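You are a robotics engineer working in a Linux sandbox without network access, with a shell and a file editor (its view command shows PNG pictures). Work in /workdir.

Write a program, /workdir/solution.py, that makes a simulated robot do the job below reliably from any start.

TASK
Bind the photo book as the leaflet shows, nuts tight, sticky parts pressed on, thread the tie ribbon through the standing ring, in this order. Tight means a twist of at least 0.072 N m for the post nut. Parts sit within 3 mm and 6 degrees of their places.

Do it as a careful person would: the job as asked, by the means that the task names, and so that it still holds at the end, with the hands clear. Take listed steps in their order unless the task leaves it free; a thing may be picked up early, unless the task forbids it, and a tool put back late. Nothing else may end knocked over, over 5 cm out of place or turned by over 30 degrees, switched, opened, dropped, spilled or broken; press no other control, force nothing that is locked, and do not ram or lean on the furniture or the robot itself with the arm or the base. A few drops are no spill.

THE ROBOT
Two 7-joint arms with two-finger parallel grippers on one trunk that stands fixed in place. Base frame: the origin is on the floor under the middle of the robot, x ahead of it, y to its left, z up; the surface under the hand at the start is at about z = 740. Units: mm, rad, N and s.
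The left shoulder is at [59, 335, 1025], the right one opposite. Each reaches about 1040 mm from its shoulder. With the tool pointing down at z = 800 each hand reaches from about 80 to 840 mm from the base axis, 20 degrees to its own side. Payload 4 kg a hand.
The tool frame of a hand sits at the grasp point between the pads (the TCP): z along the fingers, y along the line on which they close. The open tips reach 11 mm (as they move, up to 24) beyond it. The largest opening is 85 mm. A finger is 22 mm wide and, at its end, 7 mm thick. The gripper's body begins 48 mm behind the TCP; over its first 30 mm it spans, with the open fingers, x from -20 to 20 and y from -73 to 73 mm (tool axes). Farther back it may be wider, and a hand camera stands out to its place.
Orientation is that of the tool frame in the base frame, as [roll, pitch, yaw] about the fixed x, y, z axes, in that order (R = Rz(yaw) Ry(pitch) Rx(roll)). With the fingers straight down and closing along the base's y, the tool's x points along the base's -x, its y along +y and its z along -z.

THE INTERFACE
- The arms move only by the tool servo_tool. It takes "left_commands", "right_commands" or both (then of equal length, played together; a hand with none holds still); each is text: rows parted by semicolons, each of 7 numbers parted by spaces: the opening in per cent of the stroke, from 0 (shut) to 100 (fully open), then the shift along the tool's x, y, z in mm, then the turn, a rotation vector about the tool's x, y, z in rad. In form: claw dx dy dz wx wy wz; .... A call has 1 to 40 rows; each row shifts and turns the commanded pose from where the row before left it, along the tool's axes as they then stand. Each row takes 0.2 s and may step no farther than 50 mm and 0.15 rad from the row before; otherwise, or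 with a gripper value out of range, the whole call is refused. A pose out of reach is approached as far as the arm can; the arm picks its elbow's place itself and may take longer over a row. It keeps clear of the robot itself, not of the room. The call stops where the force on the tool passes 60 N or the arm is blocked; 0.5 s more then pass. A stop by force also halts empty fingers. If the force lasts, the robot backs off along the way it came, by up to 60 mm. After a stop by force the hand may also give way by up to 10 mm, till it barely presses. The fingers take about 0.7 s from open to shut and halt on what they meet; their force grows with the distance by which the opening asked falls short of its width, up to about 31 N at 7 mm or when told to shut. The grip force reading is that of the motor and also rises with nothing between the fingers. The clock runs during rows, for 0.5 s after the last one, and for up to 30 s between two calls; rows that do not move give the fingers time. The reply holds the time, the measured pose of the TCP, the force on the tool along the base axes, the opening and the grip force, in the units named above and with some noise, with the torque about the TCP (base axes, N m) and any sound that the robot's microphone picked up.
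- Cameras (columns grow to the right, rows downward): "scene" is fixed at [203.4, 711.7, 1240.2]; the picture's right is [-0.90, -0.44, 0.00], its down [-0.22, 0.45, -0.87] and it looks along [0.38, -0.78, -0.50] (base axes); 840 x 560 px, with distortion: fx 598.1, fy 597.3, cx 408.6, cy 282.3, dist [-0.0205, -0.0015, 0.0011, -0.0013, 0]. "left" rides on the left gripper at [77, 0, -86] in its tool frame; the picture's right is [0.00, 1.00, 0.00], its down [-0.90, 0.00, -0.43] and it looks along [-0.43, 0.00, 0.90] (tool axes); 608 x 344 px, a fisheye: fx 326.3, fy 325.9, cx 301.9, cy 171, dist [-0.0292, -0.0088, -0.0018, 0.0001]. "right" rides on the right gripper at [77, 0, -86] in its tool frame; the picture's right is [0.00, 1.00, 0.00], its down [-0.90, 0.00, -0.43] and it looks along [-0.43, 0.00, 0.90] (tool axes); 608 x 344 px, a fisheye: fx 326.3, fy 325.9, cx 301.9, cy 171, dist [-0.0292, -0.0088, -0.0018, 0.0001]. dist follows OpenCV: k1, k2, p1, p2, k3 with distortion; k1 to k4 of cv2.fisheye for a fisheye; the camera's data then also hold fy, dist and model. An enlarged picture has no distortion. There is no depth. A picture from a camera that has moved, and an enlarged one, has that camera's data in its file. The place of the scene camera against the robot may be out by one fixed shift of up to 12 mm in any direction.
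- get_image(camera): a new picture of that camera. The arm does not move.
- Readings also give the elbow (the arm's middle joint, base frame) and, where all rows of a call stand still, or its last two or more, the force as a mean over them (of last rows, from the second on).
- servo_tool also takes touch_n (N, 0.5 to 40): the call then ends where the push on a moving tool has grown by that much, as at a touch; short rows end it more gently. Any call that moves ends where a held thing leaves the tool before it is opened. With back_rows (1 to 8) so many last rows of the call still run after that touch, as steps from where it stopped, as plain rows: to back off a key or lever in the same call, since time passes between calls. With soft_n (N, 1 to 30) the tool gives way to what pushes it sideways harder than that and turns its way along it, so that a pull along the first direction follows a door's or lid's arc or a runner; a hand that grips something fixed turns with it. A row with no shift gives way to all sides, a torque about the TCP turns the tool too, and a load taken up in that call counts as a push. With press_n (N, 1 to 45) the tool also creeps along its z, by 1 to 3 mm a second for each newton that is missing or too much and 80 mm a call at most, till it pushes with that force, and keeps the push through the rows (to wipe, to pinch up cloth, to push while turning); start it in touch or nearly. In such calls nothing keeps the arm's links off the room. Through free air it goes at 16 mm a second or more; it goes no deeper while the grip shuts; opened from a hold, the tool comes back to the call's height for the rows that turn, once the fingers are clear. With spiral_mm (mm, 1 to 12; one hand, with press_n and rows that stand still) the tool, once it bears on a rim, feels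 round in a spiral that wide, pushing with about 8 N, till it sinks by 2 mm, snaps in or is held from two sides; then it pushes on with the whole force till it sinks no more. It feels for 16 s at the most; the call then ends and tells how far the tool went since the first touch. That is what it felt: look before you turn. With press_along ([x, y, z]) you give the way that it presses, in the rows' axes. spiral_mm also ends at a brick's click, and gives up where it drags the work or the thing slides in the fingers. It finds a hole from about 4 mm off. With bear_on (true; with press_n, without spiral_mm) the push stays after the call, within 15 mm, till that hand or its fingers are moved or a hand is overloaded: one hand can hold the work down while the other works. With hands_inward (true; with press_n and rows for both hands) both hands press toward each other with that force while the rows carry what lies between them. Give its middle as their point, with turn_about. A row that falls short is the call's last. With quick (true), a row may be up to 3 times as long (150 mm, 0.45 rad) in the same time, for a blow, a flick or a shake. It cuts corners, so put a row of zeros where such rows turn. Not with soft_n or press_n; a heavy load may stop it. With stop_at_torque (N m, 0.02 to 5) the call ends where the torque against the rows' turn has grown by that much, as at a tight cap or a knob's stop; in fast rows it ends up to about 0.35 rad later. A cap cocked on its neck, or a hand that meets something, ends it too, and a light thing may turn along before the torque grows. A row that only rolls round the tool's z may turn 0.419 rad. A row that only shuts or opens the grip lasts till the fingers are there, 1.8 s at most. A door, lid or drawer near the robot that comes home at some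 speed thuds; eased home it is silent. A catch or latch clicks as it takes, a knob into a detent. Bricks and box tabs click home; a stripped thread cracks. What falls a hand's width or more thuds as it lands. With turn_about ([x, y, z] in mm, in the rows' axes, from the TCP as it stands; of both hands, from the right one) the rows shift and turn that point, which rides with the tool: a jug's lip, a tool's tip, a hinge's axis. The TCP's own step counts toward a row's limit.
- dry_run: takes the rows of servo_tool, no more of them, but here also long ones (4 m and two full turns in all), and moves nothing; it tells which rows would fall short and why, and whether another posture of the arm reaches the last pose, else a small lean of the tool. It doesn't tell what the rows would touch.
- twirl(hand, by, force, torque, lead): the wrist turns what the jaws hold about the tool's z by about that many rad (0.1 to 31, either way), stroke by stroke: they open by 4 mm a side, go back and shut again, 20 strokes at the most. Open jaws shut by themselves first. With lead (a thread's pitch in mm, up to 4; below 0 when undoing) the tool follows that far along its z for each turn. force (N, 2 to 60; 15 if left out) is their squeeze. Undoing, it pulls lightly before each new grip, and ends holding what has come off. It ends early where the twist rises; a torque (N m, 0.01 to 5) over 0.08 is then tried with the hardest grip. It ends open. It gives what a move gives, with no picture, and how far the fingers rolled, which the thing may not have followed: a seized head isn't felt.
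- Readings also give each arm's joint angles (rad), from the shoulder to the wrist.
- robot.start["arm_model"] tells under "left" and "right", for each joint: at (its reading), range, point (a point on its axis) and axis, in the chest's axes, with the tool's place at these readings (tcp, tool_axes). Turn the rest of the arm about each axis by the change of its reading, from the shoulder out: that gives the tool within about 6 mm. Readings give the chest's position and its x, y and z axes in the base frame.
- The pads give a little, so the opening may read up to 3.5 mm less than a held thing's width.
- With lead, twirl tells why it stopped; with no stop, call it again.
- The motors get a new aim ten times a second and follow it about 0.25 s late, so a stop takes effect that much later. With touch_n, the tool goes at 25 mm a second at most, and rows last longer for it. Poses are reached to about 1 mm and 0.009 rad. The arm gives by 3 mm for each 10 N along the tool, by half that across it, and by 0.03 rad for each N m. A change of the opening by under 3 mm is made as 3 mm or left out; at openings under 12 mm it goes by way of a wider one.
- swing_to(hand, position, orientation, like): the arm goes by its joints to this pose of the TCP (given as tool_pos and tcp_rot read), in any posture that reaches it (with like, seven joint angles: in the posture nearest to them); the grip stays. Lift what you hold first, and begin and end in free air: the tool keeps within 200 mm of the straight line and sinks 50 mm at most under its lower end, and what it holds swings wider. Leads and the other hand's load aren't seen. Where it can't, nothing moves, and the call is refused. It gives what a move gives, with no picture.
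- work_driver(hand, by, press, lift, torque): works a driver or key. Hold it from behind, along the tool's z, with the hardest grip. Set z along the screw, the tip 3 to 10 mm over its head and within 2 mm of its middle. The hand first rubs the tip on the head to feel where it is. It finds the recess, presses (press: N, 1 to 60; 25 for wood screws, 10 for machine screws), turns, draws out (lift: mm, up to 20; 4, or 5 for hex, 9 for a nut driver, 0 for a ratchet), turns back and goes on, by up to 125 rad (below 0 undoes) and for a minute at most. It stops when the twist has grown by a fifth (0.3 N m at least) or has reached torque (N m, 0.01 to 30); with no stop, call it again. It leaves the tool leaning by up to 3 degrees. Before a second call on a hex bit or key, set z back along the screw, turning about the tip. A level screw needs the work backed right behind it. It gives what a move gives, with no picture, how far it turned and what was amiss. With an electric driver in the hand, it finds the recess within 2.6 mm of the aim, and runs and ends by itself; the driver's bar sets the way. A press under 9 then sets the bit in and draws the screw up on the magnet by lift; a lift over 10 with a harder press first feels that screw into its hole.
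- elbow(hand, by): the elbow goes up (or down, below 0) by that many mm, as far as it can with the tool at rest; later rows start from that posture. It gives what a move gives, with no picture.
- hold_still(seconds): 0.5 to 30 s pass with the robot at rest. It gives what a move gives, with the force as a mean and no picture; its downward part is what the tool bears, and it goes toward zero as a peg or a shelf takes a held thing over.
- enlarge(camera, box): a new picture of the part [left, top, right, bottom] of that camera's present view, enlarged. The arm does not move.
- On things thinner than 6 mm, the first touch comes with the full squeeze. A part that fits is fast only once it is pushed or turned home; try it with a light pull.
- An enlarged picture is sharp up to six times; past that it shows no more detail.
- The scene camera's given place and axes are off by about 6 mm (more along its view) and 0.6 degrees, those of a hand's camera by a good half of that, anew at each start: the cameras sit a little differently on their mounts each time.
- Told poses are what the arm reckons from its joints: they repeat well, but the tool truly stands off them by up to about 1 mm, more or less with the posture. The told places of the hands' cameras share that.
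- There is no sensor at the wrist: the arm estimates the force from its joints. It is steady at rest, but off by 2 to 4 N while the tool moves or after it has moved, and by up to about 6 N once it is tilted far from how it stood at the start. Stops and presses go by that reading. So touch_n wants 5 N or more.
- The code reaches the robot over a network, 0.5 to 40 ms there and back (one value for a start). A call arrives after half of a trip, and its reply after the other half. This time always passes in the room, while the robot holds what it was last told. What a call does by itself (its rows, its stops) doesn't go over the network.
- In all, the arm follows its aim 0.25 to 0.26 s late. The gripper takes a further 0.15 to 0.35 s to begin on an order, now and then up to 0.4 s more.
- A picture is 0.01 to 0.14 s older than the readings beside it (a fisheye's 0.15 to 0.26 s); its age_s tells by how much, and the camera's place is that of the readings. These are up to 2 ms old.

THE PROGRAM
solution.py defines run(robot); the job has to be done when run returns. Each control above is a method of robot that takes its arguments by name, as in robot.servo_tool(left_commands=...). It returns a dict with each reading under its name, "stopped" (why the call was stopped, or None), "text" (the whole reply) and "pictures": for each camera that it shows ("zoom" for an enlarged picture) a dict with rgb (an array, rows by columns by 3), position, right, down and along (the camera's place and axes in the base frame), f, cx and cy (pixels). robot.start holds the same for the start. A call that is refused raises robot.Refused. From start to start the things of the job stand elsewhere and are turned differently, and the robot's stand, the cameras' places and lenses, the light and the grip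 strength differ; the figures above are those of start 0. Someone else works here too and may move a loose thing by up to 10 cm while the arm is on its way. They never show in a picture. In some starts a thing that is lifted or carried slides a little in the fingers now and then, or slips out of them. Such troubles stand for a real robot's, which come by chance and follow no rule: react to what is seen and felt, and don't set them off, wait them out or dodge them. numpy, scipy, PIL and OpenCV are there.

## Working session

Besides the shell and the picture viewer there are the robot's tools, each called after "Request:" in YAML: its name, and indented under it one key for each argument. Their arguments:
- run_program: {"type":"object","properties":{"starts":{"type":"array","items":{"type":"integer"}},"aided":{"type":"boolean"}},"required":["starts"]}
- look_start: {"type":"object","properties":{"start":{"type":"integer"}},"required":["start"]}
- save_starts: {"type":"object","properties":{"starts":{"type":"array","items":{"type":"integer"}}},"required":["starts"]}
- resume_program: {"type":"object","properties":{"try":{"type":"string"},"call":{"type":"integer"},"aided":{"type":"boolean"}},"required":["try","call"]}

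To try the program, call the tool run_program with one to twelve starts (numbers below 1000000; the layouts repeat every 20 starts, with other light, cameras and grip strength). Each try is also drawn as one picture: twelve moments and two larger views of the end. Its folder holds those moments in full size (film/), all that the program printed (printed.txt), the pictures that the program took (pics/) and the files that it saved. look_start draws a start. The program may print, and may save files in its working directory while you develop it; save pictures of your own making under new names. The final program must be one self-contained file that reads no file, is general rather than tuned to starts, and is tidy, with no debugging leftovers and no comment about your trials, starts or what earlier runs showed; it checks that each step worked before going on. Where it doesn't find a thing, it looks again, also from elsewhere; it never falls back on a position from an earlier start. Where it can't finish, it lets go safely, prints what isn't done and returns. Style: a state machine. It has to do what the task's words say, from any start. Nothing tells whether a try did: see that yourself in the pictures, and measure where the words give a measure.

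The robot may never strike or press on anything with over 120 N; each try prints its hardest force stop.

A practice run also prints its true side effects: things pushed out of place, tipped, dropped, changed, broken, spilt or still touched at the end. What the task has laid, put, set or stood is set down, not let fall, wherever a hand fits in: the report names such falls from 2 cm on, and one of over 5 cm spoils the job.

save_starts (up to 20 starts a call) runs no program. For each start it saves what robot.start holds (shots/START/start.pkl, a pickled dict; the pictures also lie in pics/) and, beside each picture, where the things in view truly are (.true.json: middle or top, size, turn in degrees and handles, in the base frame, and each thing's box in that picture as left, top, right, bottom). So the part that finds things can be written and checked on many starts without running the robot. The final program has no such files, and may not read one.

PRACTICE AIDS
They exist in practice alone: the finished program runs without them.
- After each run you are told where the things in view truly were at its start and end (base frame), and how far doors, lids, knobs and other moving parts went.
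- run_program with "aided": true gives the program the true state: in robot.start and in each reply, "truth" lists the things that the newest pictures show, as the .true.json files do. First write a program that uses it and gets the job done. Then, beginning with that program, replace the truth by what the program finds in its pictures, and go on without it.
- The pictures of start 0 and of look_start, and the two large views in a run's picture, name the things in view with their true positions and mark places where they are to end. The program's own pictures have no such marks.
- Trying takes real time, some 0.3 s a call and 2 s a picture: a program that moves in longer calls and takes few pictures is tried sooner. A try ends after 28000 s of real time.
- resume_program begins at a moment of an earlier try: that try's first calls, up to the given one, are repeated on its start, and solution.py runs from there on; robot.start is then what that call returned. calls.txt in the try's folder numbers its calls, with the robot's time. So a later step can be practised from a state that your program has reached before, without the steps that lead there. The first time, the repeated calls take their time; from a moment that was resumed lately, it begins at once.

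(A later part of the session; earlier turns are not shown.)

```bash
cd /workdir && for s in 46 42 48; do echo "#### $s"; awk '/RIBBON/{p=1} p' runs/054_start$s/out.txt | cut -c1-330 | head -34; done
```

```text
#### 46
== 11 RIBBON call 404 t 655.5 pic 55 laid 0 fail 0 00:11:47
    ends 55 [(array([-15., 126.]), 0, np.float64(0.0)), (array([ 17., 116.]), 0, np.float64(0.0))] 23 0.1s
    pinch [ 17. 116.] lean 0
    STOP play/go/lower/pinch_up touch [662.9, -61.5, 764.5] [0.4, 0.4, 0.8]
    ribbon [56, 57, 58] survey/free_end 2109 [-45.41  -6.17   7.49] [-24.41   2.33  18.99]
    through root [ 4.36 -1.29  1.95] tip [20.81 -4.38  5.81] droop -13
    ribbon [59, 60, 61] survey/insert 3232 [-1.88 -4.6   0.09] [21.62  8.4   6.59]
    over lean 10 [12.21  2.69  3.96] corner [-4.98  1.01  0.49]
    jaws left t 716.2 00:12:51 [508.1 -82.8 820.4] F [0.1, -1.2, 0.1] w 0.0 g 33.2
    jaws right t 718.2 00:12:53 [547.8 -80.1 832.5] F [0.5, 1.0, -0.6] w 18.0 g 0.1
    jaws left t 729.9 00:13:08 [418.4 -81.5 782.4] F [-0.5, -1.1, -1.3] w 16.0 g 0.1
    SHORT play/go/move/travel left hand out of reach, approached as far as the arm can: row 1 (row 1: the arm would meet the other arm; short by 29.0 mm and 0.0 rad)
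While threading the ribbon: the left arm does not reach its goal.
    jaws right t 737.4 00:13:11 [553.9 -80.1 850.3] F [0.0, 0.5, -2.4] w 25.8 g 0.1
== 12 RIBBON call 461 t 739.1 pic 63 laid 0 fail 1 00:13:12
While threading the ribbon: swing_to was refused: it found no way there; nothing moved.
    jaws right t 742.0 00:13:14 [553.  -79.5 919.9] F [0.4, 0.1, -1.8] w 85.3 g 0.1
== 13 RIBBON call 467 t 743.7 pic 63 laid 0 fail 2 00:13:14
While threading the ribbon: swing_to was refused: it found no way there; nothing moved.
    jaws right t 745.2 00:13:15 [553.7 -79.5 955.3] F [0.6, 2.0, -2.2] w 85.3 g 0.0
== 14 RIBBON call 472 t 746.9 pic 63 laid 0 fail 3 00:13:16
While threading the ribbon: swing_to was refused: it found no way there; nothing moved.
    jaws right t 748.4 00:13:17 [553.9 -79.5 989.8] F [0.4, 2.1, -1.4] w 85.3 g 0.1
== 15 RIBBON call 477 t 750.1 pic 63 laid 0 fail 4 00:13:18
While threading the ribbon: swing_to was refused: it found no way there; nothing moved.
    jaws right t 751.6 00:13:19 [ 554.4  -79.4 1025.3] F [0.7, 1.6, -1.0] w 85.3 g 0.1
== 16 RIBBON call 482 t 753.3 pic 63 laid 0 fail 5 00:13:20
While threading the ribbon: swing_to was refused: it found no way there; nothing moved.
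    jaws right t 754.8 00:13:21 [ 554.5  -79.1 1060.4] F [-0.3, 1.3, -1.8] w 84.7 g 0.2
END GIVEN_UP
#### 42
== 11 RIBBON call 405 t 637.2 pic 55 laid 0 fail 0 00:11:32
    ends 55 [(array([ 17., 115.]), -1, np.float64(0.0)), (array([-15., 126.]), 0, np.float64(0.0))] 24 0.1s
    pinch [ 17. 115.] lean 15
    STOP play/go/lower/pinch_up touch [805.1, -59.7, 767.3] [0.0, 1.0, 1.5]
    ribbon [56, 57, 58] survey/free_end 4542 [-30.31   2.1    4.29] [-6.31 11.6  14.79]
    through root [ 4.33  1.78 -1.25] tip [23.7   0.47 -4.77] droop 10
    ribbon [59, 60, 61] survey/insert 4411 [-0.73 -3.27 -3.86] [35.27  4.23  6.14]
    over lean 1 [12.51 -0.45  1.11] corner [-3.52 -1.68  3.24]
    jaws left t 702.5 00:12:38 [659.7 -77.5 822.6] F [0.3, -3.1, 1.2] w 0.0 g 30.9
    jaws right t 704.3 00:12:40 [699.9 -75.7 834.3] F [0.2, 1.0, -0.3] w 18.0 g 0.1
    jaws left t 719.2 00:12:58 [564.4 -81.3 781. ] F [0.6, -1.9, 0.3] w 16.0 g 0.2
    SHORT play/go/move/withdraw left hand out of reach, approached as far as the arm can: row 5 (row 5: the arm would meet the other arm; short by 3.0 mm and 0.0 rad)
    jaws left t 722.6 00:12:59 [564.6 -81.3 815. ] F [0.5, -1.5, -3.5] w 22.0 g 0.2
    SHORT play/go/move/break_off left hand out of reach, approached as far as the arm can: row 1 (row 1: the arm would meet the other arm; short by 32.0 mm and 0.0 rad)
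    SHORT play/go/move/travel left hand out of reach, approached as far as the arm can: row 1 (row 1: the arm would meet the other arm; short by 35.0 mm and 0.0 rad)
While threading the ribbon: the left arm does not reach its goal.
    jaws right t 726.2 00:13:01 [705.9 -75.4 851.9] F [0.5, 1.1, -0.3] w 26.0 g 0.1
== 12 RIBBON call 465 t 727.9 pic 63 laid 0 fail 1 00:13:02
While threading the ribbon: swing_to was refused: it found no way there; nothing moved.
    jaws right t 732.5 00:13:05 [692.8 -80.7 919.7] F [0.5, 0.6, 1.0] w 85.2 g 0.1
== 13 RIBBON call 472 t 734.3 pic 63 laid 0 fail 2 00:13:06
While threading the ribbon: swing_to was refused: it found no way there; nothing moved.
    jaws right t 735.9 00:13:07 [692.7 -80.5 955.2] F [0.0, 1.4, 0.3] w 85.2 g 0.0
== 14 RIBBON call 477 t 737.6 pic 63 laid 0 fail 3 00:13:08
While threading the ribbon: swing_to was refused: it found no way there; nothing moved.
    jaws right t 739.3 00:13:09 [692.7 -80.5 989.8] F [1.3, 1.0, 0.6] w 85.2 g 0.0
    SHORT play/go/let_go/recover right hand out of reach, approached as far as the arm can: row 2 (row 2: joint 4 at its end (1 is at the shoulder); short by 6.0 mm and 0.0 rad)
== 15 RIBBON call 482 t 740.2 pic 63 laid 0 fail 4 00:13:10
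While threading the ribbon: swing_to was refused: it found no way there; nothing moved.
    jaws right t 741.9 00:13:11 [692.  -80.7 998. ] F [1.3, 1.2, 0.3] w 85.2 g 0.0
    SHORT play/go/let_go/recover right hand out of reach, approached as far as the arm can: row 1 (row 1: joint 4 at its end (1 is at the shoulder); short by 3.0 mm and 0.0 rad)
== 16 RIBBON call 487 t 742.6 pic 63 laid 0 fail 5 00:13:12
While threading the ribbon: swing_to was refused: it found no way there; nothing moved.
    jaws right t 744.3 00:13:13 [ 690.9  -81.4 1002.1] F [-0.1, 0.8, 0.6] w 85.2 g 0.0
#### 48
== 11 RIBBON call 410 t 659.8 pic 55 laid 0 fail 0 00:12:12
    ends 55 [(array([ 16., 114.]), -2, np.float64(0.0)), (array([-15., 125.]), 1, np.float64(0.0))] 25 0.2s
    pinch [ 16. 114.] lean 15
    STOP play/go/lower/pinch_up touch [803.3, 38.7, 766.2] [1.1, 1.9, 1.3]
    ribbon [56, 57, 58] survey/free_end 0
    jaws right t 716.5 00:12:47 [625.2  71.8 865.6] F [0.6, -0.8, -1.2] w 22.0 g 0.1
    SHORT play/go/move/break_off right hand out of reach, approached as far as the arm can: row 1 (row 1: the arm would meet the other arm; short by 15.0 mm and 0.0 rad)
    jaws right t 719.9 00:12:49 [625.2  71.8 865.5] F [0.7, -0.4, -1.2] w 22.0 g 0.0
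    SHORT play/go/move/break_off right hand out of reach, approached as far as the arm can: row 1 (row 1: the arm would meet the other arm; short by 15.0 mm and 0.0 rad)
    SHORT play/go/move/travel right hand out of reach, approached as far as the arm can: row 1 (row 1: the arm would meet the other arm; short by 27.0 mm and 0.0 rad)
While threading the ribbon: the right arm does not reach its goal.
    jaws left t 723.7 00:12:51 [729.9  27.3 844.9] F [-0.1, 1.4, -1.2] w 8.1 g 0.0
== 12 RIBBON call 447 t 726.6 pic 59 laid 0 fail 1 00:12:53
While threading the ribbon: swing_to was refused: it found no way there; nothing moved.
    jaws left t 732.0 00:12:56 [685.9  46.9 921.1] F [0.0, 1.6, -1.0] w 85.3 g 0.0
== 13 RIBBON call 454 t 733.7 pic 59 laid 0 fail 2 00:12:57
While threading the ribbon: swing_to was refused: it found no way there; nothing moved.
    jaws left t 735.4 00:12:58 [685.7  46.8 956. ] F [1.2, 1.8, -1.4] w 85.3 g 0.0
== 14 RIBBON call 459 t 739.0 pic 59 laid 0 fail 3 00:13:00
While threading the ribbon: swing_to was refused: it found no way there; nothing moved.
    jaws left t 741.2 00:13:01 [683.5  48.  989. ] F [-0.5, 1.1, -0.5] w 85.3 g 0.1
    SHORT play/go/let_go/recover left hand out of reach, approached as far as the arm can: row 1 (row 1: joint 4 at its end (1 is at the shoulder); short by 8.0 mm and 0.0 rad)
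== 15 RIBBON call 464 t 741.9 pic 59 laid 0 fail 4 00:13:02
While threading the ribbon: swing_to was refused: it found no way there; nothing moved.
    jaws left t 743.6 00:13:03 [683.5  47.9 989. ] F [-0.5, 1.1, -0.5] w 85.3 g 0.0
    SHORT play/go/let_go/recover left hand out of reach, approached as far as the arm can: row 3 (row 3: joint 4 at its end (1 is at the shoulder); short by 8.0 mm and 0.0 rad)
== 16 RIBBON call 469 t 747.2 pic 59 laid 0 fail 5 00:13:05
While threading the ribbon: swing_to was refused: it found no way there; nothing moved.
    jaws left t 748.9 00:13:06 [ 680.8   49.  1001.9] F [-0.5, 0.8, 0.1] w 85.3 g 0.0
END GIVEN_UP
```

```bash
cd /workdir && cat src/b_robot.py
```

```text
# ---------------------------------------------------------------- arms and cameras

FINGERS_DOWN = turn(0, math.pi, 0)
CAMERA = shift(77, 0, -86) @ turn(0, -math.atan2(0.43, 0.90), 0) @ turn(0, 0, math.pi / 2)
FISHEYE_SIZE = np.array([608, 344])
FISHEYE_FOCUS = 326.0
FULL_OPENING = 85.0
UPPER_ARM, FOREARM, WRIST_BEHIND_TOOL = 420.8, 314.3, 310.0
LEAST_REACH, EASY_REACH, UTMOST_REACH = 260.0, 715.0, 728.0
JOINT_MARGINS = np.array([[0.15] * 7, [-0.12, -0.12, -0.12, -0.04, -0.12, -0.12, -0.12]])
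TRAVEL_HEIGHT = 920.0
WALL_CLEARANCE = 85.0


class Trouble(Exception):
    """A step has not worked."""


class OutOfSight(Trouble):
    """The arm cannot bring its camera to bear on a place."""


def tip_reach(width):
    """How far the finger tips reach beyond the tool's origin at an opening."""
    return math.sqrt(57.15 ** 2 - (width / 2 - 5.87) ** 2) - 32.84


def pinch(point, yaw, width, lean=0.0):
    """The tool pose with a point midway between the finger tips.

    At yaw 0 the jaws close along y and the camera is on the -x side. A lean turns the tool about
    the closing line, and a positive one lifts the camera.
    """
    return level(*point, yaw) @ FINGERS_DOWN @ turn(0, lean, 0) @ shift(0, 0, -tip_reach(width))


def lean_of(tool):
    """The rotation vector that makes the fingers of a tool pose point straight down."""
    axis = np.cross(tool[:3, 2], -UP)
    return axis * (math.pi - tilt(tool)) / (np.linalg.norm(axis) + 1e-9)


def plumb(tool):
    return swung(tool, place(tool), lean_of(tool))


def chroma(rgb):
    """The logarithms of red over green and of blue over green, which shade and exposure leave alone."""
    logs = np.log(rgb + 8)
    return logs[..., [0, 2]] - logs[..., [1]]


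class Tint(NamedTuple):
    """A range of chroma, counted from that of the grey table, with the least light and yellowness."""

    red: tuple
    blue: tuple
    light: float = 0.0
    yellow: float = -9.0


class View:
    """An enlarged picture of a hand camera, with the means to relate it to the room."""

    def __init__(self, picture, arm, middle, radius):
        self.rgb = picture["rgb"].astype(np.float32)
        self.middle, self.radius = np.array(middle), radius
        self.centre = np.array([picture["cx"], picture["cy"]])
        self.told_focus = picture["f"]
        left, _, right = np.linalg.svd(np.array([picture["right"], picture["down"], picture["along"]]).T)
        self.told = pose_of(left @ right, picture["position"])
        self.arm, self.masks = arm, {}

    @property
    def pose(self):
        return self.told @ self.arm.mount

    @property
    def focus(self):
        return self.told_focus * self.arm.zoom

    @property
    def eye(self):
        return place(self.pose)

    def tints(self):
        smooth = cv2.GaussianBlur(self.rgb, (0, 0), 1.0)
        shades, light = chroma(smooth), smooth[..., 1] / np.percentile(smooth[::8, ::8, 1], 90)
        return np.dstack([shades, light, -shades.sum(2)]).astype(np.float32)

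    def mask(self, tint):
        if tint not in self.masks:
            low, high = np.array([tint.red, tint.blue]).T + self.arm.grey
            least = np.r_[low, tint.light, tint.yellow - self.arm.grey.sum()]
            self.masks[tint] = cv2.inRange(self.tints, least, np.r_[high, 99, 99]).astype(np.float32) / 255
        return self.masks[tint]

    def share(self, tint, points):
        """How many of the points show in a tint."""
        return self.sample(points[None], self.mask(tint)).mean()

    def project(self, points):
        local = apply(inverse(self.pose), points)
        return local[..., :2] / np.maximum(local[..., 2:], 1.0) * self.focus + self.centre

    def shows(self, points, margin=2):
        pixels = self.project(points)
        return ((pixels > margin) & (pixels < np.array(self.rgb.shape[1::-1]) - margin)).all(-1)

    def sample(self, points, layer=None):
        """The picture's colours, or the values of a layer of its size, at a grid of points."""
        pixels = self.project(points).astype(np.float32)
        return cv2.remap(self.rgb if layer is None else layer, pixels[..., 0], pixels[..., 1], cv2.INTER_LINEAR)

    def rays(self, pixels):
        flat = (np.asarray(pixels, float) - self.centre) / self.focus
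        return unit(np.concatenate([flat, np.ones_like(flat[..., :1])], -1)) @ self.pose[:3, :3].T

    def on_plane(self, pixels, z):
        rays = self.rays(pixels)
        return self.eye + rays * ((z - self.eye[2]) / rays[..., 2:])


class Chain:
    """The joints of an arm."""

    def __init__(self, model, chest):
        self.at, self.axes = np.array(model["at"]), np.array(model["axis"])
        self.points = np.array(model["point"]) + chest
        self.home = pose_of(np.array(model["tool_axes"]).T, np.array(model["tcp"]) + chest)
        self.limits = np.array(model["range"]).T + JOINT_MARGINS
        self.shoulder = self.points[1]

    def forward(self, angles):
        """The tool's pose and the places of the joints."""
        pose, joints = np.eye(4), []
        for point, axis, angle in zip(self.points, self.axes, angles - self.at):
            axes = cv2.Rodrigues(axis * angle)[0]
            pose = pose @ pose_of(axes, point - axes @ point)
            joints.append(apply(pose, point))
        return pose @ self.home, np.array(joints)

    def reach(self, pose):
        """How far the wrist is from the shoulder."""
        return np.linalg.norm(apply(pose, (0, 0, -WRIST_BEHIND_TOOL)) - self.shoulder)

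    def solve(self, target):
        """Joint angles for a tool pose, with the elbow as high as it can be, or None."""
        def misses(angles):
            pose, excess = self.forward(angles)[0], angles - np.clip(angles, *self.limits)
            return np.r_[angles[2], place(pose) - place(target), 100 * (pose - target)[:3, :3].ravel(), 100 * excess]

        wrist = apply(target, (0, 0, -WRIST_BEHIND_TOOL)) - self.shoulder
        bearing = math.atan2(wrist[1], wrist[0]) * self.axes[0, 2]
        bend = math.acos(np.clip((wrist @ wrist - UPPER_ARM ** 2 - FOREARM ** 2) / (2 * UPPER_ARM * FOREARM), -1, 0.98))
        lift = math.acos(unit(wrist)[2]) - math.atan2(FOREARM * math.sin(bend), UPPER_ARM + FOREARM * math.cos(bend))
        guesses = [np.array([bearing, lift, 0, bend, twist, 1.0, roll])
                   for twist in (-2.2, -1.1, 0, 1.1, 2.2) for roll in (-2.4, -0.8, 0.8, 2.4)]
        for guess in sorted(guesses, key=lambda angles: np.linalg.norm(misses(angles)))[:3]:
            found = optimize.least_squares(misses, guess, method="lm", max_nfev=200, ftol=1e-4, x_scale=1.0)
            if np.linalg.norm(found.fun[1:]) < 0.5 and abs(found.x[2]) < 0.9:
                return found.x
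        return None


class Link:
    """The robot together with its latest readings."""

    def __init__(self, robot):
        self.robot, self.readings = robot, robot.start

    def call(self, control, **arguments):
        try:
            reply = getattr(self.robot, control)(**arguments)
        except self.robot.Refused as refusal:
            raise Trouble(f"{control} was refused: {refusal}") from refusal
        if "left_tool_pos" in reply:
            self.readings = reply
        return reply


class Arm:
    """One arm with its gripper and its camera."""

    def __init__(self, link, side):
        self.link, self.side = link, side
        self.sign = 1 if side == "left" else -1
        self.opening = FULL_OPENING
        self.mount, self.zoom, self.grey = np.eye(4), 1.0, np.zeros(2)
        self.aim, self.averaged = None, 0
        self.chain = Chain(link.readings["arm_model"][side], link.readings["chest position"])
        self.wall = -math.inf

    def reading(self, name):
        return self.link.readings[f"{self.side}_{name}"]

    @property
    def pose(self):
        return pose_of(Rotation.from_euler("xyz", self.reading("tcp_rot")).as_matrix(), self.reading("tool_pos"))

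    @property
    def width(self):
        return self.reading("gripper_width")

    def posture(self, pose):
        """Joint angles for a tool pose that keep the arm off the wall on the right, or None."""
        angles = self.chain.solve(pose) if self.chain.reach(pose) < UPPER_ARM + FOREARM else None
        if angles is None or self.chain.forward(angles)[1][:, 1].min() < self.wall + WALL_CLEARANCE:
            return None
        return angles

    def overhead(self, pose, height=TRAVEL_HEIGHT, reach=EASY_REACH):
        """A pose raised to a height, and drawn toward the shoulder if it is hard to reach there."""
        pose = raised(pose, max(0, height - pose[2, 3]))
        inward = unit((self.chain.shoulder - place(pose)) * (1, 1, 0))
        while self.chain.reach(pose) > reach:
            pose = shift(*(3 * inward)) @ pose
        return pose

    def eased(self, pose, pivot, most=0.11, reach=EASY_REACH):
        """A pose tilted about a point toward the shoulder or away, if it is too far or too near as it is."""
        axis = unit(np.cross(UP, self.chain.shoulder - pivot)) * np.sign(self.chain.reach(pose) - LEAST_REACH)
        choices = [swung(pose, pivot, angle * axis) for angle in np.linspace(0, most, 12)]
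        return next((choice for choice in choices if LEAST_REACH <= self.chain.reach(choice) <= reach), choices[-1])

    def can_work(self, *poses):
        """Whether the arm can come down to the first of the poses and take up all of them."""
        return all(self.posture(pose) is not None for pose in (*poses, self.overhead(poses[0])))

    def rows(self, targets, pace, swivel=0.14):
        """Rows that lead from the pose now aimed at straight through the targets."""
        rows, start = [], self.pose if self.aim is None else self.aim
        for target in targets:
            step, rotation = place(target) - place(start), start[:3, :3].T @ rotation_between(start, target)
            count = max(1, math.ceil(max(np.linalg.norm(step) / pace, np.linalg.norm(rotation) / swivel)))
            for done in range(count):
                axes = start[:3, :3] @ Rotation.from_rotvec(rotation * done / count).as_matrix()
                rows.append([*(axes.T @ step / count), *(rotation / count)])
            start = target
        return rows

    def commands(self, rows):
        claw = 100 * self.opening / FULL_OPENING
        return {f"{self.side}_commands": ";".join(" ".join(f"{v:.4f}" for v in (claw, *row)) for row in rows)}

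    def play(self, rows, **options):
        for first in range(0, len(rows), 40):
            reply = self.link.call("servo_tool", **self.commands(rows[first:first + 40]), **options)
            if reply["stopped"]:
                break
        return reply

    def go(self, *targets, pace=40.0, **options):
        """Moves through the targets and tells whether it got to the last one without a stop.

        Rows count from the pose that the arm aims at, which it misses by a little each time. So
        that aim is kept track of, and averaged with the readings.
        """
        stopped = self.play(self.rows(targets, pace) + [[0] * 6], **options)["stopped"]
        miss = np.r_[place(self.pose) - place(targets[-1]), rotation_between(targets[-1], self.pose)]
        if stopped or np.linalg.norm(miss[:3]) > 1.5:
            self.forget_aim()
        else:
            self.averaged = min(self.averaged + 1, 10)
            self.aim = shift(*place(targets[-1])) @ nudge(miss / self.averaged) @ pose_of(targets[-1][:3, :3], 0)
        return not stopped

    def forget_aim(self):
        self.aim, self.averaged = None, 0

    def wait(self, rows=2, **options):
        return self.play([[0] * 6] * rows, **options)

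    def move(self, *targets, pace=40.0):
        """Moves through free air."""
        if not self.go(*targets, pace=pace):
            raise Trouble(f"the {self.side} arm was stopped on its way")
        if np.linalg.norm(place(targets[-1]) - place(self.pose)) > 5:
            raise Trouble(f"the {self.side} arm does not reach its goal")

    def swing(self, pose):
        """Takes up the posture for a pose by way of the joints, unless the arm is nearly in it."""
        angles = self.posture(pose)
        if angles is None:
            raise Trouble(f"the {self.side} arm cannot take up a pose")
        change = abs(angles - self.reading("joint angles"))
        if change[2] > 0.3 or change.max() > 1.0 or np.linalg.norm(rotation_between(self.pose, pose)) > 0.6:
            self.forget_aim()
            self.link.call("swing_to", hand=self.side, position=list(place(pose)), like=list(angles),
                           orientation=list(Rotation.from_matrix(pose[:3, :3]).as_euler("xyz")))

    def travel(self, target, height=TRAVEL_HEIGHT):
        """Goes up, swings over to above a pose, and comes down to it."""
        above = self.overhead(target, height)
        if self.pose[2, 3] < height - 5:
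            self.move(self.overhead(self.pose, height))
        try:
            self.swing(above)
        except Trouble:
            for detour in (self.overhead(plumb(self.pose)), self.overhead(plumb(target)), above):
                self.swing(detour)
        self.move(above, target)

    def jaws(self, opening):
        self.opening = float(np.clip(opening, 0, FULL_OPENING))
        self.wait(1)
        self.wait(1)

    def viewpoint(self, point, distance, yaw, slope=math.pi / 2):
        """The tool pose from which the camera looks at a point, down the given slope."""
        return (level(*point, yaw) @ turn(0, slope + math.pi / 2, 0) @ turn(0, 0, math.pi / 2)
                @ shift(0, 0, -distance) @ inverse(CAMERA))

    def watch(self, point, radius, distance, yaw, slope=math.pi / 2):
        """Goes to look at a point with the jaws open, from the nearest side that the arm can get to.

        A view from straight above is tilted only if no other yaw gives one.
        """
        self.opening = FULL_OPENING
        swerves = np.radians([0, 20, -20, 45, -45, 70, -70, 100, -100, 140, -140, 180])
        for most, swerve in itertools.product((0, 0.3) if slope == math.pi / 2 else (0.3,), swerves):
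            pose = self.eased(self.viewpoint(point, distance, yaw + swerve, slope), point, most)
            if self.chain.reach(pose) <= EASY_REACH + 10 and self.can_work(pose):
                self.travel(pose)
                self.wait()
                return self.look(point, radius)
        raise OutOfSight(f"the {self.side} arm finds no place to look from")

    def look(self, point, radius):
        """An enlarged picture of what lies within a radius of a point."""
        local = apply(inverse(self.pose @ CAMERA @ self.mount), point)
        aside = np.linalg.norm(local[:2]) + 1e-9
        middle = FISHEYE_SIZE / 2 + FISHEYE_FOCUS * math.atan2(aside, local[2]) * local[:2] / aside
        half = np.clip(FISHEYE_FOCUS * math.atan2(radius, np.linalg.norm(local)), 45, FISHEYE_SIZE[1] / 2)
        middle = np.clip(middle, half, FISHEYE_SIZE - half)
        box = [int(v) for v in (*(middle - half), *(middle + half))]
        return View(self.link.call("enlarge", camera=self.side, box=box)["pictures"]["zoom"], self, point, radius)
```

```bash
cd /workdir && diff src_bak_053/e_ribbon.py src/e_ribbon.py; diff <(sed -n '/def ribbon/,/the machine/p' src_bak_053/f_job.py) <(sed -n '/def ribbon/,/the machine/p' src/f_job.py); for s in 31 33 40 45 49 57 72 74; do echo "#### $s"; awk '/RIBBON/{p=1} p' runs/054_start$s/out.txt | grep -v "jaws right.*85\.\|swing_to" | cut -c1-200 | head -24; done
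```

```text
6a7
> ABOVE_FOOT = RING.thickness + 0.5 - HOOP_HEIGHT
10c11,12
< GIVING_LEANS = np.radians(np.arange(-16, 11))
---
> GIVING_LEANS = np.radians(np.arange(-23, 11))
> MOST_DROOP = math.radians(38)
176c178,179
<         return on_ribbon(views, self.hoop, corner + cone)
---
>         points = corner + cone
>         return on_ribbon(views, self.hoop, points[points[:, 2] > ABOVE_FOOT])
185a189,192
>     def levelling_lean(self, root, tip):
>         """The giver's lean at which the free end would stand out level."""
>         return math.asin(-self.hoop[:3, 0] @ self.giver.pose[:3, 2]) + math.asin(unit(tip - root)[2])
> 
195c202
<                 if end is not None:
---
>                 if end is not None and (count > 1 or self.leans[0] - self.levelling_lean(*end) < MOST_DROOP):
203c210
<         lean = self.nearest_lean(math.asin(-tool[0, 2]) + math.asin(unit(tip - root)[2]))
---
>         lean = self.nearest_lean(self.levelling_lean(root, tip))
205c212
<         lowest = -5.5 - 2 * PAD_HALF_WIDTH * min(lean, 0)
---
>         lowest = max(-5.5, -7.5 - 2 * PAD_HALF_WIDTH * math.sin(lean))
228a236
>         """The taker shuts on the end, as upright as the giver lets it stand, and draws it on."""
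230,231c238,240
<         lean = max(lean, 0) + LEAN_BETWEEN_HANDS
<         tips = np.array([2.5 + PAD_HALF_WIDTH * math.cos(lean), np.clip(end[1], -3, 3), np.clip(end[2] - 5, -2.3, 3)])
---
>         lean += LEAN_BETWEEN_HANDS
>         lowest = 1.8 - HOOP_HEIGHT + PAD_HALF_WIDTH * math.sin(lean)
>         tips = np.array([2.5 + PAD_HALF_WIDTH * math.cos(lean), np.clip(end[1], -3, 3), np.clip(end[2] - 6, lowest, 3)])
233,235c242,245
<         taker.move(self.taking(tips + (30, 0, 6), lean), pace=20)
<         taker.move(self.taking(tips + (14, 0, 1), lean), pace=5)
<         if not taker.go(self.taking(tips, lean), pace=2, touch_n=7):
---
>         taker.move(self.taking(tips + (30, 0, 8), lean), pace=20)
>         taker.move(self.taking(tips + (14, 0, 2), lean), pace=5)
>         target = self.taking(tips, lean)
>         if not taker.go(target, pace=2, touch_n=7) and gap(place(taker.pose), place(target)) > 2.5:
242,243c252,253
<         giver.move(shift(*(-8 * self.hoop[:3, 0] + 12 * UP)) @ giver.pose, giver.overhead(giver.pose), pace=10)
<         return lean
---
>         giver.go(giver.overhead(shift(*(-6 * self.hoop[:3, 0] + 18 * UP)) @ giver.pose, 0, UTMOST_REACH + 5), pace=5)
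>         self.draw(taker, self.taking, (lean, lean / 2, 0, 0))
275a286
>         taker.jaws(22)
277d287
<             taker.jaws(22)
9c9
<                 lean = threading.hand_over(*threading.insert(threading.fetch(self.failures)))
---
>                 threading.hand_over(*threading.insert(threading.fetch(self.failures)))
12d11
<                 self.rest(taker)
14,15c13,14
<             threading.draw(self.use(taker), threading.taking, (lean, lean / 2, 0, 0))
<             self.use(giver)
---
>             finally:
>                 self.rest(taker)
#### 31
== 13 RIBBON call 531 t 905.6 pic 75 laid 0 fail 0 00:14:44
    ends 75 [(array([ 18., 117.]), -1, np.float64(0.0)), (array([-13., 127.]), 0, np.float64(0.0))] 19 0.2s
    pinch [ 18. 117.] lean 4
    STOP play/go/lower/pinch_up touch [759.9, -111.1, 765.1] [-0.6, 0.2, 1.3]
    ribbon [76, 77, 78] survey/free_end 0
    jaws left t 948.0 00:15:13 [ 572.5 -180.1  864. ] F [-1.5, 0.5, 1.2] w 22.1 g 0.2
    jaws right t 959.0 00:15:19 [ 744.8 -132.3  768.2] F [0.0, -0.2, -0.3] w 16.1 g 0.1
    ends 79 [(array([-14., 129.]), 1, np.float64(0.0)), (array([ 18., 116.]), -11, np.float64(0.0))] 26 0.2s
    pinch [ 18. 116.] lean 4
    STOP play/go/lower/pinch_up touch [759.2, -112.4, 765.1] [-0.3, -0.9, 1.6]
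    ribbon [80, 81, 82] survey/free_end 2112 [-45.24  -4.32  -8.24] [-32.74   1.68  12.76]
    jaws left t 993.0 00:15:50 [ 573.8 -180.5  864.4] F [-2.3, 0.3, 1.9] w 22.1 g 0.1
    jaws right t 1004.1 00:16:01 [ 745.1 -132.5  767.9] F [0.2, -0.2, -0.1] w 16.1 g 0.1
    ends 83 [(array([-13., 125.]), -1, np.float64(0.0)), (array([41., 95.]), -4, np.float64(2.98))] 24 0.2s
    pinch [-13. 125.] lean 7
    STOP play/go/lower/pinch_up touch [766.2, -79.4, 765.5] [-0.5, -0.2, 0.3]
    ribbon [84, 85, 86] survey/free_end 4902 [-44.58   0.47   2.27] [-21.58  10.97  14.27]
    through root [ 4.57  2.54 -1.39] tip [22.28  4.94 -6.79] droop 17
    ribbon [87, 88, 89] survey/insert 3336 [-0.6  -3.3  -4.47] [19.4   7.2   4.53]
    over lean -12 [12.54  3.56 -1.09] corner [-2.6  -2.63  2.63]
    jaws left t 1057.9 00:17:00 [ 609.8 -133.   823.7] F [-2.3, 0.6, 1.1] w 0.0 g 34.1
    jaws right t 1059.9 00:17:03 [ 651.7 -126.2  830.8] F [0.2, 0.1, -0.9] w 17.9 g 0.0
    SHORT play/go/move/draw left hand out of reach, approached as far as the arm can: row 10 (row 10: the arm would meet the other arm; short by 6.0 mm and 0.052 rad)
    jaws left t 1069.4 00:17:17 [ 527.3 -133.1  826.3] F [0.5, 0.5, 1.0] w 22.1 g 0.0
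#### 33
== 11 RIBBON call 421 t 690.6 pic 58 laid 0 fail 0 00:11:45
    ends 58 [(array([ 16., 117.]), 0, np.float64(0.0)), (array([-16., 127.]), 0, np.float64(0.0))] 19 0.2s
    pinch [ 16. 117.] lean 0
    STOP play/go/lower/pinch_up touch [663.6, 38.8, 764.1] [1.1, 1.6, 2.5]
    ribbon [59, 60, 61] survey/free_end 6144 [-44.88  -5.28  -0.33] [-20.38   4.22  16.17]
    through root [ 4.45 -1.66 -0.96] tip [23.35  1.71 -7.45] droop 19
    ribbon [62, 63, 64] survey/insert 4430 [-0.18 -8.43 -8.14] [38.32  6.07  6.86]
    over lean -19 [12.57  1.91  1.96] corner [-3.18  1.47  2.16]
    jaws right t 761.9 00:12:57 [514.   18.9 826. ] F [-0.5, -2.1, 1.8] w 0.5 g 22.7
    jaws left t 763.7 00:13:00 [557.   19.8 828.7] F [2.6, 1.9, 0.1] w 18.4 g 0.1
    jaws right t 775.4 00:13:19 [413.9  20.8 780.9] F [0.6, 1.5, 0.9] w 16.1 g 0.0
    ribbon [66, 67] check/ribbon 1593 [-19.5  -2.5 -14. ] [-14.5   3.5  -5.5]
    ribbon [66, 67] check/ribbon 959 [ 14.5  -2.  -14. ] [19.5  3.5 -5.5]
    ribbon [66, 67] check/ribbon 1310 [ 42.  -2. -56.] [54.  4. -5.]
END DONE
#### 40
== 13 RIBBON call 459 t 801.3 pic 67 laid 0 fail 0 00:13:03
    ends 67 [(array([-16., 126.]), 0, np.float64(0.0)), (array([ 16., 116.]), 0, np.float64(0.0))] 31 0.2s
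    pinch [ 16. 116.] lean 0
    STOP play/go/lower/pinch_up touch [662.5, -61.1, 764.2] [0.8, 0.0, 3.0]
    ribbon [68, 69, 70] survey/free_end 651 [-45.16  -1.39  -3.54] [-40.66   1.61  13.46]
    jaws left t 844.9 00:13:44 [ 474.9 -129.3  863.6] F [-1.9, -1.7, -1.5] w 21.9 g 0.1
    jaws right t 856.6 00:13:57 [646.9 -84.7 768.1] F [1.4, -1.3, 2.7] w 16.0 g 0.0
    ends 71 [(array([ 40., 103.]), 50, np.float64(2.46)), (array([-15., 129.]), -1, np.float64(0.0))] 28 0.3s
    pinch [-15. 129.] lean 0
    STOP play/go/lower/pinch_up touch [674.9, -29.3, 764.4] [-1.3, 0.2, 4.3]
    ribbon [72, 73, 74] survey/free_end 4604 [-44.07  -4.77  -7.44] [-28.57   2.23  13.06]
    through root [ 4.33 -0.91 -4.96] tip [ 13.67  -2.38 -15.56] droop 48
    ribbon [75, 76, 77] survey/insert 2348 [-0.3  -3.33  8.  ] [22.2   6.67 15.  ]
    ribbon [78, 79, 80] survey/free_end 5411 [-44.72  -5.15   5.23] [-18.72   4.35  15.23]
    through root [ 4.39  0.07 -1.25] tip [24.83 -3.12 -1.8 ] droop 2
    ribbon [81, 82, 83] survey/insert 4106 [-0.08 -9.69 -2.66] [28.92  5.81  6.34]
    over lean -2 [12.67 -0.61  2.61] corner [-3.18  0.41  3.24]
    jaws left t 937.1 00:15:28 [510.  -79.1 823. ] F [-0.4, -1.1, -0.2] w 0.0 g 22.8
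    jaws right t 939.2 00:15:31 [550.9 -79.1 833.7] F [1.3, -0.6, 2.1] w 18.0 g 0.0
    jaws left t 950.9 00:15:48 [413.8 -80.  780.5] F [-2.3, 0.8, 2.3] w 16.0 g 0.2
    SHORT play/go/move/travel left hand out of reach, approached as far as the arm can: row 2 (row 2: the arm would meet the other arm; short by 12.0 mm and 0.0 rad)
While threading the ribbon: the left arm does not reach its goal.
    jaws right t 955.5 00:15:50 [557.  -79.  850.7] F [0.4, -1.6, 0.8] w 26.0 g 0.0
== 14 RIBBON call 571 t 957.2 pic 85 laid 0 fail 1 00:15:51
#### 45
== 11 RIBBON call 404 t 689.6 pic 55 laid 0 fail 0 00:12:17
    ends 55 [(array([-15., 126.]), 0, np.float64(0.0)), (array([ 17., 116.]), 0, np.float64(0.0))] 27 0.2s
    pinch [ 17. 116.] lean 4
    STOP play/go/lower/pinch_up touch [760.7, -111.8, 765.4] [-2.1, 2.0, 1.2]
    ribbon [56, 57, 58] survey/free_end 3617 [-44.72  -2.19  -5.58] [-28.22   2.81  14.42]
    through root [ 4.33  0.01 -4.64] tip [ 14.25   0.37 -15.22] droop 47
    ribbon [59, 60, 61] survey/insert 384 [  0.01 -16.18  -8.41] [38.51  1.32  6.59]
    ribbon [62, 63, 64] survey/free_end 577 [-44.25  -1.42  -0.95] [-39.75   2.08  13.05]
    jaws left t 755.1 00:13:35 [ 575.2 -181.6  864.3] F [-1.0, -1.5, 1.9] w 22.1 g 0.0
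    jaws right t 766.4 00:13:49 [ 746.6 -135.8  767.5] F [0.4, 4.0, 2.7] w 16.0 g 0.2
While threading the ribbon: the ribbon's end has not come through the standing ring.
    jaws right t 777.3 00:13:54 [ 746.2 -135.8  811.9] F [-1.3, 1.6, 1.7] w 24.1 g 0.0
== 12 RIBBON call 467 t 779.0 pic 65 laid 0 fail 1 00:13:55
    ribbon [65, 66] check/ribbon 0
    ribbon [65, 66] check/ribbon 0
    ribbon [65, 66] check/ribbon 0
    ends 67 [(array([-16., 129.]), 5, np.float64(0.0))] 35 0.2s
    pinch [-16. 129.] lean 8
    STOP play/go/lower/pinch_up touch [772.3, -78.0, 766.0] [0.8, 1.3, 2.3]
    ribbon [68, 69, 70] survey/free_end 6334 [-44.74  -1.72  -6.33] [-23.24   5.78  15.17]
    through root [ 4.45  2.24 -2.27] tip [ 20.47   4.07 -15.94] droop 40
    ribbon [71, 72, 73] survey/insert 4900 [ -0.58 -15.56  -8.16] [37.92  5.44  6.84]
    over lean -11 [12.62  1.46 -1.87] corner [-3.57 -1.96  4.74]
    jaws left t 861.7 00:15:13 [ 612.2 -132.1  824.2] F [0.0, -0.8, 0.5] w 0.0 g 19.2
#### 49
== 11 RIBBON call 401 t 651.8 pic 55 laid 0 fail 0 00:11:55
    ends 55 [(array([-16., 126.]), 0, np.float64(0.0)), (array([ 16., 116.]), 0, np.float64(0.0))] 23 0.2s
    pinch [ 16. 116.] lean 0
    STOP play/go/lower/pinch_up touch [712.1, -62.0, 763.8] [-0.6, -1.2, 1.6]
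    ribbon [56, 57, 58] survey/free_end 0
    jaws left t 695.9 00:12:33 [ 523.9 -129.5  864.3] F [-1.2, -0.5, 0.4] w 22.1 g 0.1
    ends 59 [(array([-16., 127.]), 1, np.float64(0.0)), (array([ 65., 135.]), 90, np.float64(1.0))] 41 0.2s
    pinch [-16. 127.] lean 2
    STOP play/go/lower/pinch_up touch [722.8, -29.0, 764.1] [-2.1, -1.7, 0.1]
    ribbon [60, 61, 62] survey/free_end 6724 [-44.49  -5.08  -0.71] [-19.49   3.42  15.29]
    through root [ 4.31  0.86 -1.43] tip [23.68 -2.03 -6.96] droop 16
    ribbon [63, 64, 65] survey/insert 3524 [-0.81 -7.22 -2.58] [24.19  2.78  6.92]
    over lean -16 [12.42 -3.76  2.51] corner [-3.91 -0.82  2.22]
    jaws left t 761.1 00:13:44 [563.2 -76.2 825.9] F [-0.8, -0.8, -0.5] w 0.0 g 37.0
    jaws right t 762.9 00:13:47 [606.6 -78.4 829.5] F [-0.5, -1.1, -0.6] w 17.9 g 0.2
    jaws left t 774.6 00:14:05 [463.5 -80.  780.9] F [0.1, 0.3, -0.1] w 16.1 g 0.1
    SHORT play/go/move/travel left hand out of reach, approached as far as the arm can: row 2 (row 2: the arm would meet the other arm; short by 31.0 mm and 0.0 rad)
While threading the ribbon: the left arm does not reach its goal.
    jaws right t 779.1 00:14:07 [613.5 -78.2 847. ] F [-2.2, -1.1, -1.9] w 26.0 g 0.0
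== 12 RIBBON call 490 t 780.8 pic 67 laid 0 fail 1 00:14:08
    jaws right t 783.9 00:14:09 [611.4 -80.5 919.5] F [-1.4, -1.3, -0.6] w 84.8 g 0.1
== 13 RIBBON call 496 t 785.6 pic 67 laid 0 fail 2 00:14:10
    jaws right t 787.2 00:14:11 [611.1 -80.4 954.3] F [-0.4, -0.4, -1.4] w 84.8 g 0.2
== 14 RIBBON call 501 t 789.7 pic 67 laid 0 fail 3 00:14:12
#### 57
== 13 RIBBON call 466 t 768.2 pic 64 laid 0 fail 0 00:12:45
    ends 64 [(array([-16., 127.]), -1, np.float64(0.0)), (array([ 16., 116.]), 0, np.float64(0.0))] 40 0.2s
    pinch [ 16. 116.] lean 19
    STOP play/go/lower/pinch_up touch [803.1, -11.7, 766.2] [0.4, -2.2, 2.5]
    ribbon [65, 66, 67] survey/free_end 4986 [-31.16   1.64   4.91] [-6.16 12.14 15.41]
    through root [4.34 0.84 0.58] tip [24.31  0.86 -2.88] droop 10
    ribbon [68, 69, 70] survey/insert 3873 [-0.58 -2.73 -8.13] [19.42  3.27  3.87]
    over lean 4 [12.27 -0.11 -5.63] corner [-3.58 -0.73  1.67]
    jaws left t 830.6 00:13:53 [655.8 -29.4 822.6] F [0.0, 3.7, -1.1] w 0.0 g 17.8
    jaws right t 832.7 00:13:55 [697.  -29.5 834.2] F [0.8, -1.3, -1.1] w 17.9 g 0.1
    jaws left t 844.8 00:14:02 [561.8 -29.3 780.9] F [-1.6, 0.1, 2.1] w 16.0 g 0.1
    SHORT play/go/move/withdraw left hand out of reach, approached as far as the arm can: row 5 (row 5: the arm would meet the other arm; short by 8.0 mm and 0.0 rad)
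    jaws left t 848.2 00:14:04 [561.6 -29.1 815.6] F [0.1, 0.3, -0.6] w 22.0 g 0.0
    SHORT play/go/move/break_off left hand out of reach, approached as far as the arm can: row 1 (row 1: the arm would meet the other arm; short by 32.0 mm and 0.0 rad)
    SHORT play/go/move/travel left hand out of reach, approached as far as the arm can: row 1 (row 1: the arm would meet the other arm; short by 35.0 mm and 0.0 rad)
While threading the ribbon: the left arm does not reach its goal.
    jaws right t 852.0 00:14:06 [702.9 -29.7 851.7] F [0.8, -1.3, -0.6] w 25.8 g 0.0
== 14 RIBBON call 525 t 853.8 pic 72 laid 0 fail 1 00:14:06
== 15 RIBBON call 531 t 858.6 pic 72 laid 0 fail 2 00:14:09
== 16 RIBBON call 536 t 862.0 pic 72 laid 0 fail 3 00:14:11
    SHORT play/go/let_go/recover right hand out of reach, approached as far as the arm can: row 3 (row 3: joint 4 at its end (1 is at the shoulder); short by 8.0 mm and 0.0 rad)
== 17 RIBBON call 541 t 864.8 pic 72 laid 0 fail 4 00:14:13
    SHORT play/go/let_go/recover right hand out of reach, approached as far as the arm can: row 2 (row 2: joint 4 at its end (1 is at the shoulder); short by 8.0 mm and 0.0 rad)
== 18 RIBBON call 546 t 867.4 pic 72 laid 0 fail 5 00:14:14
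#### 72
== 16 RIBBON call 623 t 1158.7 pic 96 laid 0 fail 0 00:16:43
    ends 96 [(array([ 17., 115.]), -1, np.float64(0.0)), (array([-15., 125.]), 0, np.float64(0.0))] 24 0.2s
    pinch [ 17. 115.] lean 0
    STOP play/go/lower/pinch_up touch [611.6, -60.8, 764.0] [1.4, -0.5, 1.1]
    ribbon [97, 98, 99] survey/free_end 2795 [-44.88  -2.88  10.73] [-21.88   6.12  17.23]
    through root [4.15 1.17 1.25] tip [22.94 -0.7   2.56] droop -4
    ribbon [100, 101, 102] survey/insert 3035 [-1.11 -4.48 -2.24] [20.39  4.02  5.76]
    over lean 4 [12.48 -1.23  2.22] corner [-4.21 -1.78  1.66]
    jaws left t 1222.8 00:17:44 [458.5 -77.1 821.5] F [0.7, -0.1, 0.4] w 0.0 g 22.6
    jaws right t 1224.7 00:17:47 [499.9 -76.7 833.2] F [-0.9, -2.3, -0.8] w 17.9 g 0.1
    jaws left t 1236.4 00:18:03 [363.7 -78.8 781.1] F [-0.8, 0.0, 1.7] w 16.0 g 0.2
    SHORT play/go/move/travel left hand out of reach, approached as far as the arm can: row 3 (row 3: the arm would meet the other arm; short by 20.0 mm and 0.0 rad)
While threading the ribbon: the left arm does not reach its goal.
    jaws right t 1242.3 00:18:06 [506.1 -77.2 850.7] F [-0.3, -0.5, -0.5] w 26.1 g 0.1
== 17 RIBBON call 680 t 1244.1 pic 104 laid 0 fail 1 00:18:07
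== 18 RIBBON call 686 t 1248.9 pic 104 laid 0 fail 2 00:18:09
== 19 RIBBON call 691 t 1252.3 pic 104 laid 0 fail 3 00:18:11
== 20 RIBBON call 696 t 1255.8 pic 104 laid 0 fail 4 00:18:13
== 21 RIBBON call 701 t 1259.3 pic 104 laid 0 fail 5 00:18:15
END GIVEN_UP
#### 74
== 15 RIBBON call 538 t 991.3 pic 78 laid 0 fail 0 00:14:44
    ends 78 [(array([-17., 126.]), 0, np.float64(0.0)), (array([ 15., 116.]), 0, np.float64(0.0))] 23 0.1s
    pinch [ 15. 116.] lean 0
    STOP play/go/lower/pinch_up touch [612.0, -110.8, 763.4] [1.3, -0.6, -1.9]
    STOP play/go/pinch_up/pinch_up stopped in row 4 (right hand): the held thing left the tool; the commanded pose is now the measured one [610.7, -112.0, 771.6] [1.2, -0.1, -1.6]
    ribbon [79, 80, 81] survey/free_end 2580 [-45.32  -6.28   7.58] [-24.32   3.22  17.58]
    through root [ 3.64 -0.79  1.29] tip [19.94 -2.23  4.63] droop -12
    ribbon [82, 83, 84] survey/insert 2973 [-1.06 -4.96 -2.3 ] [18.94  5.04  5.2 ]
    over lean 10 [12.39 -1.83  2.61] corner [-3.96  0.54  2.  ]
    jaws left t 1056.6 00:15:39 [ 457.7 -125.1  819.4] F [-0.5, 1.2, -2.1] w 0.0 g 19.8
    jaws right t 1058.5 00:15:41 [ 495.7 -127.6  834. ] F [0.3, 0.5, -1.2] w 18.0 g 0.1
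    jaws left t 1070.7 00:15:56 [ 367.  -126.1  782.8] F [0.4, -0.2, -0.8] w 16.0 g 0.0
    SHORT play/go/move/travel left hand out of reach, approached as far as the arm can: row 1 (row 1: the arm would meet the other arm; short by 4.0 mm and 0.0 rad)
While threading the ribbon: the left arm does not reach its goal.
    jaws right t 1079.4 00:16:00 [ 501.1 -126.7  852.4] F [0.3, 0.8, -2.6] w 25.9 g 0.0
    SHORT play/go/let_go/recover right hand out of reach, approached as far as the arm can: row 2 (row 2: the arm would meet the other arm; short by 5.0 mm and 0.0 rad)
== 16 RIBBON call 595 t 1080.3 pic 86 laid 0 fail 1 00:16:00
== 17 RIBBON call 601 t 1085.4 pic 86 laid 0 fail 2 00:16:02
== 18 RIBBON call 606 t 1088.7 pic 86 laid 0 fail 3 00:16:04
== 19 RIBBON call 611 t 1092.1 pic 86 laid 0 fail 4 00:16:06
== 20 RIBBON call 616 t 1095.5 pic 86 laid 0 fail 5 00:16:07
END GIVEN_UP
```

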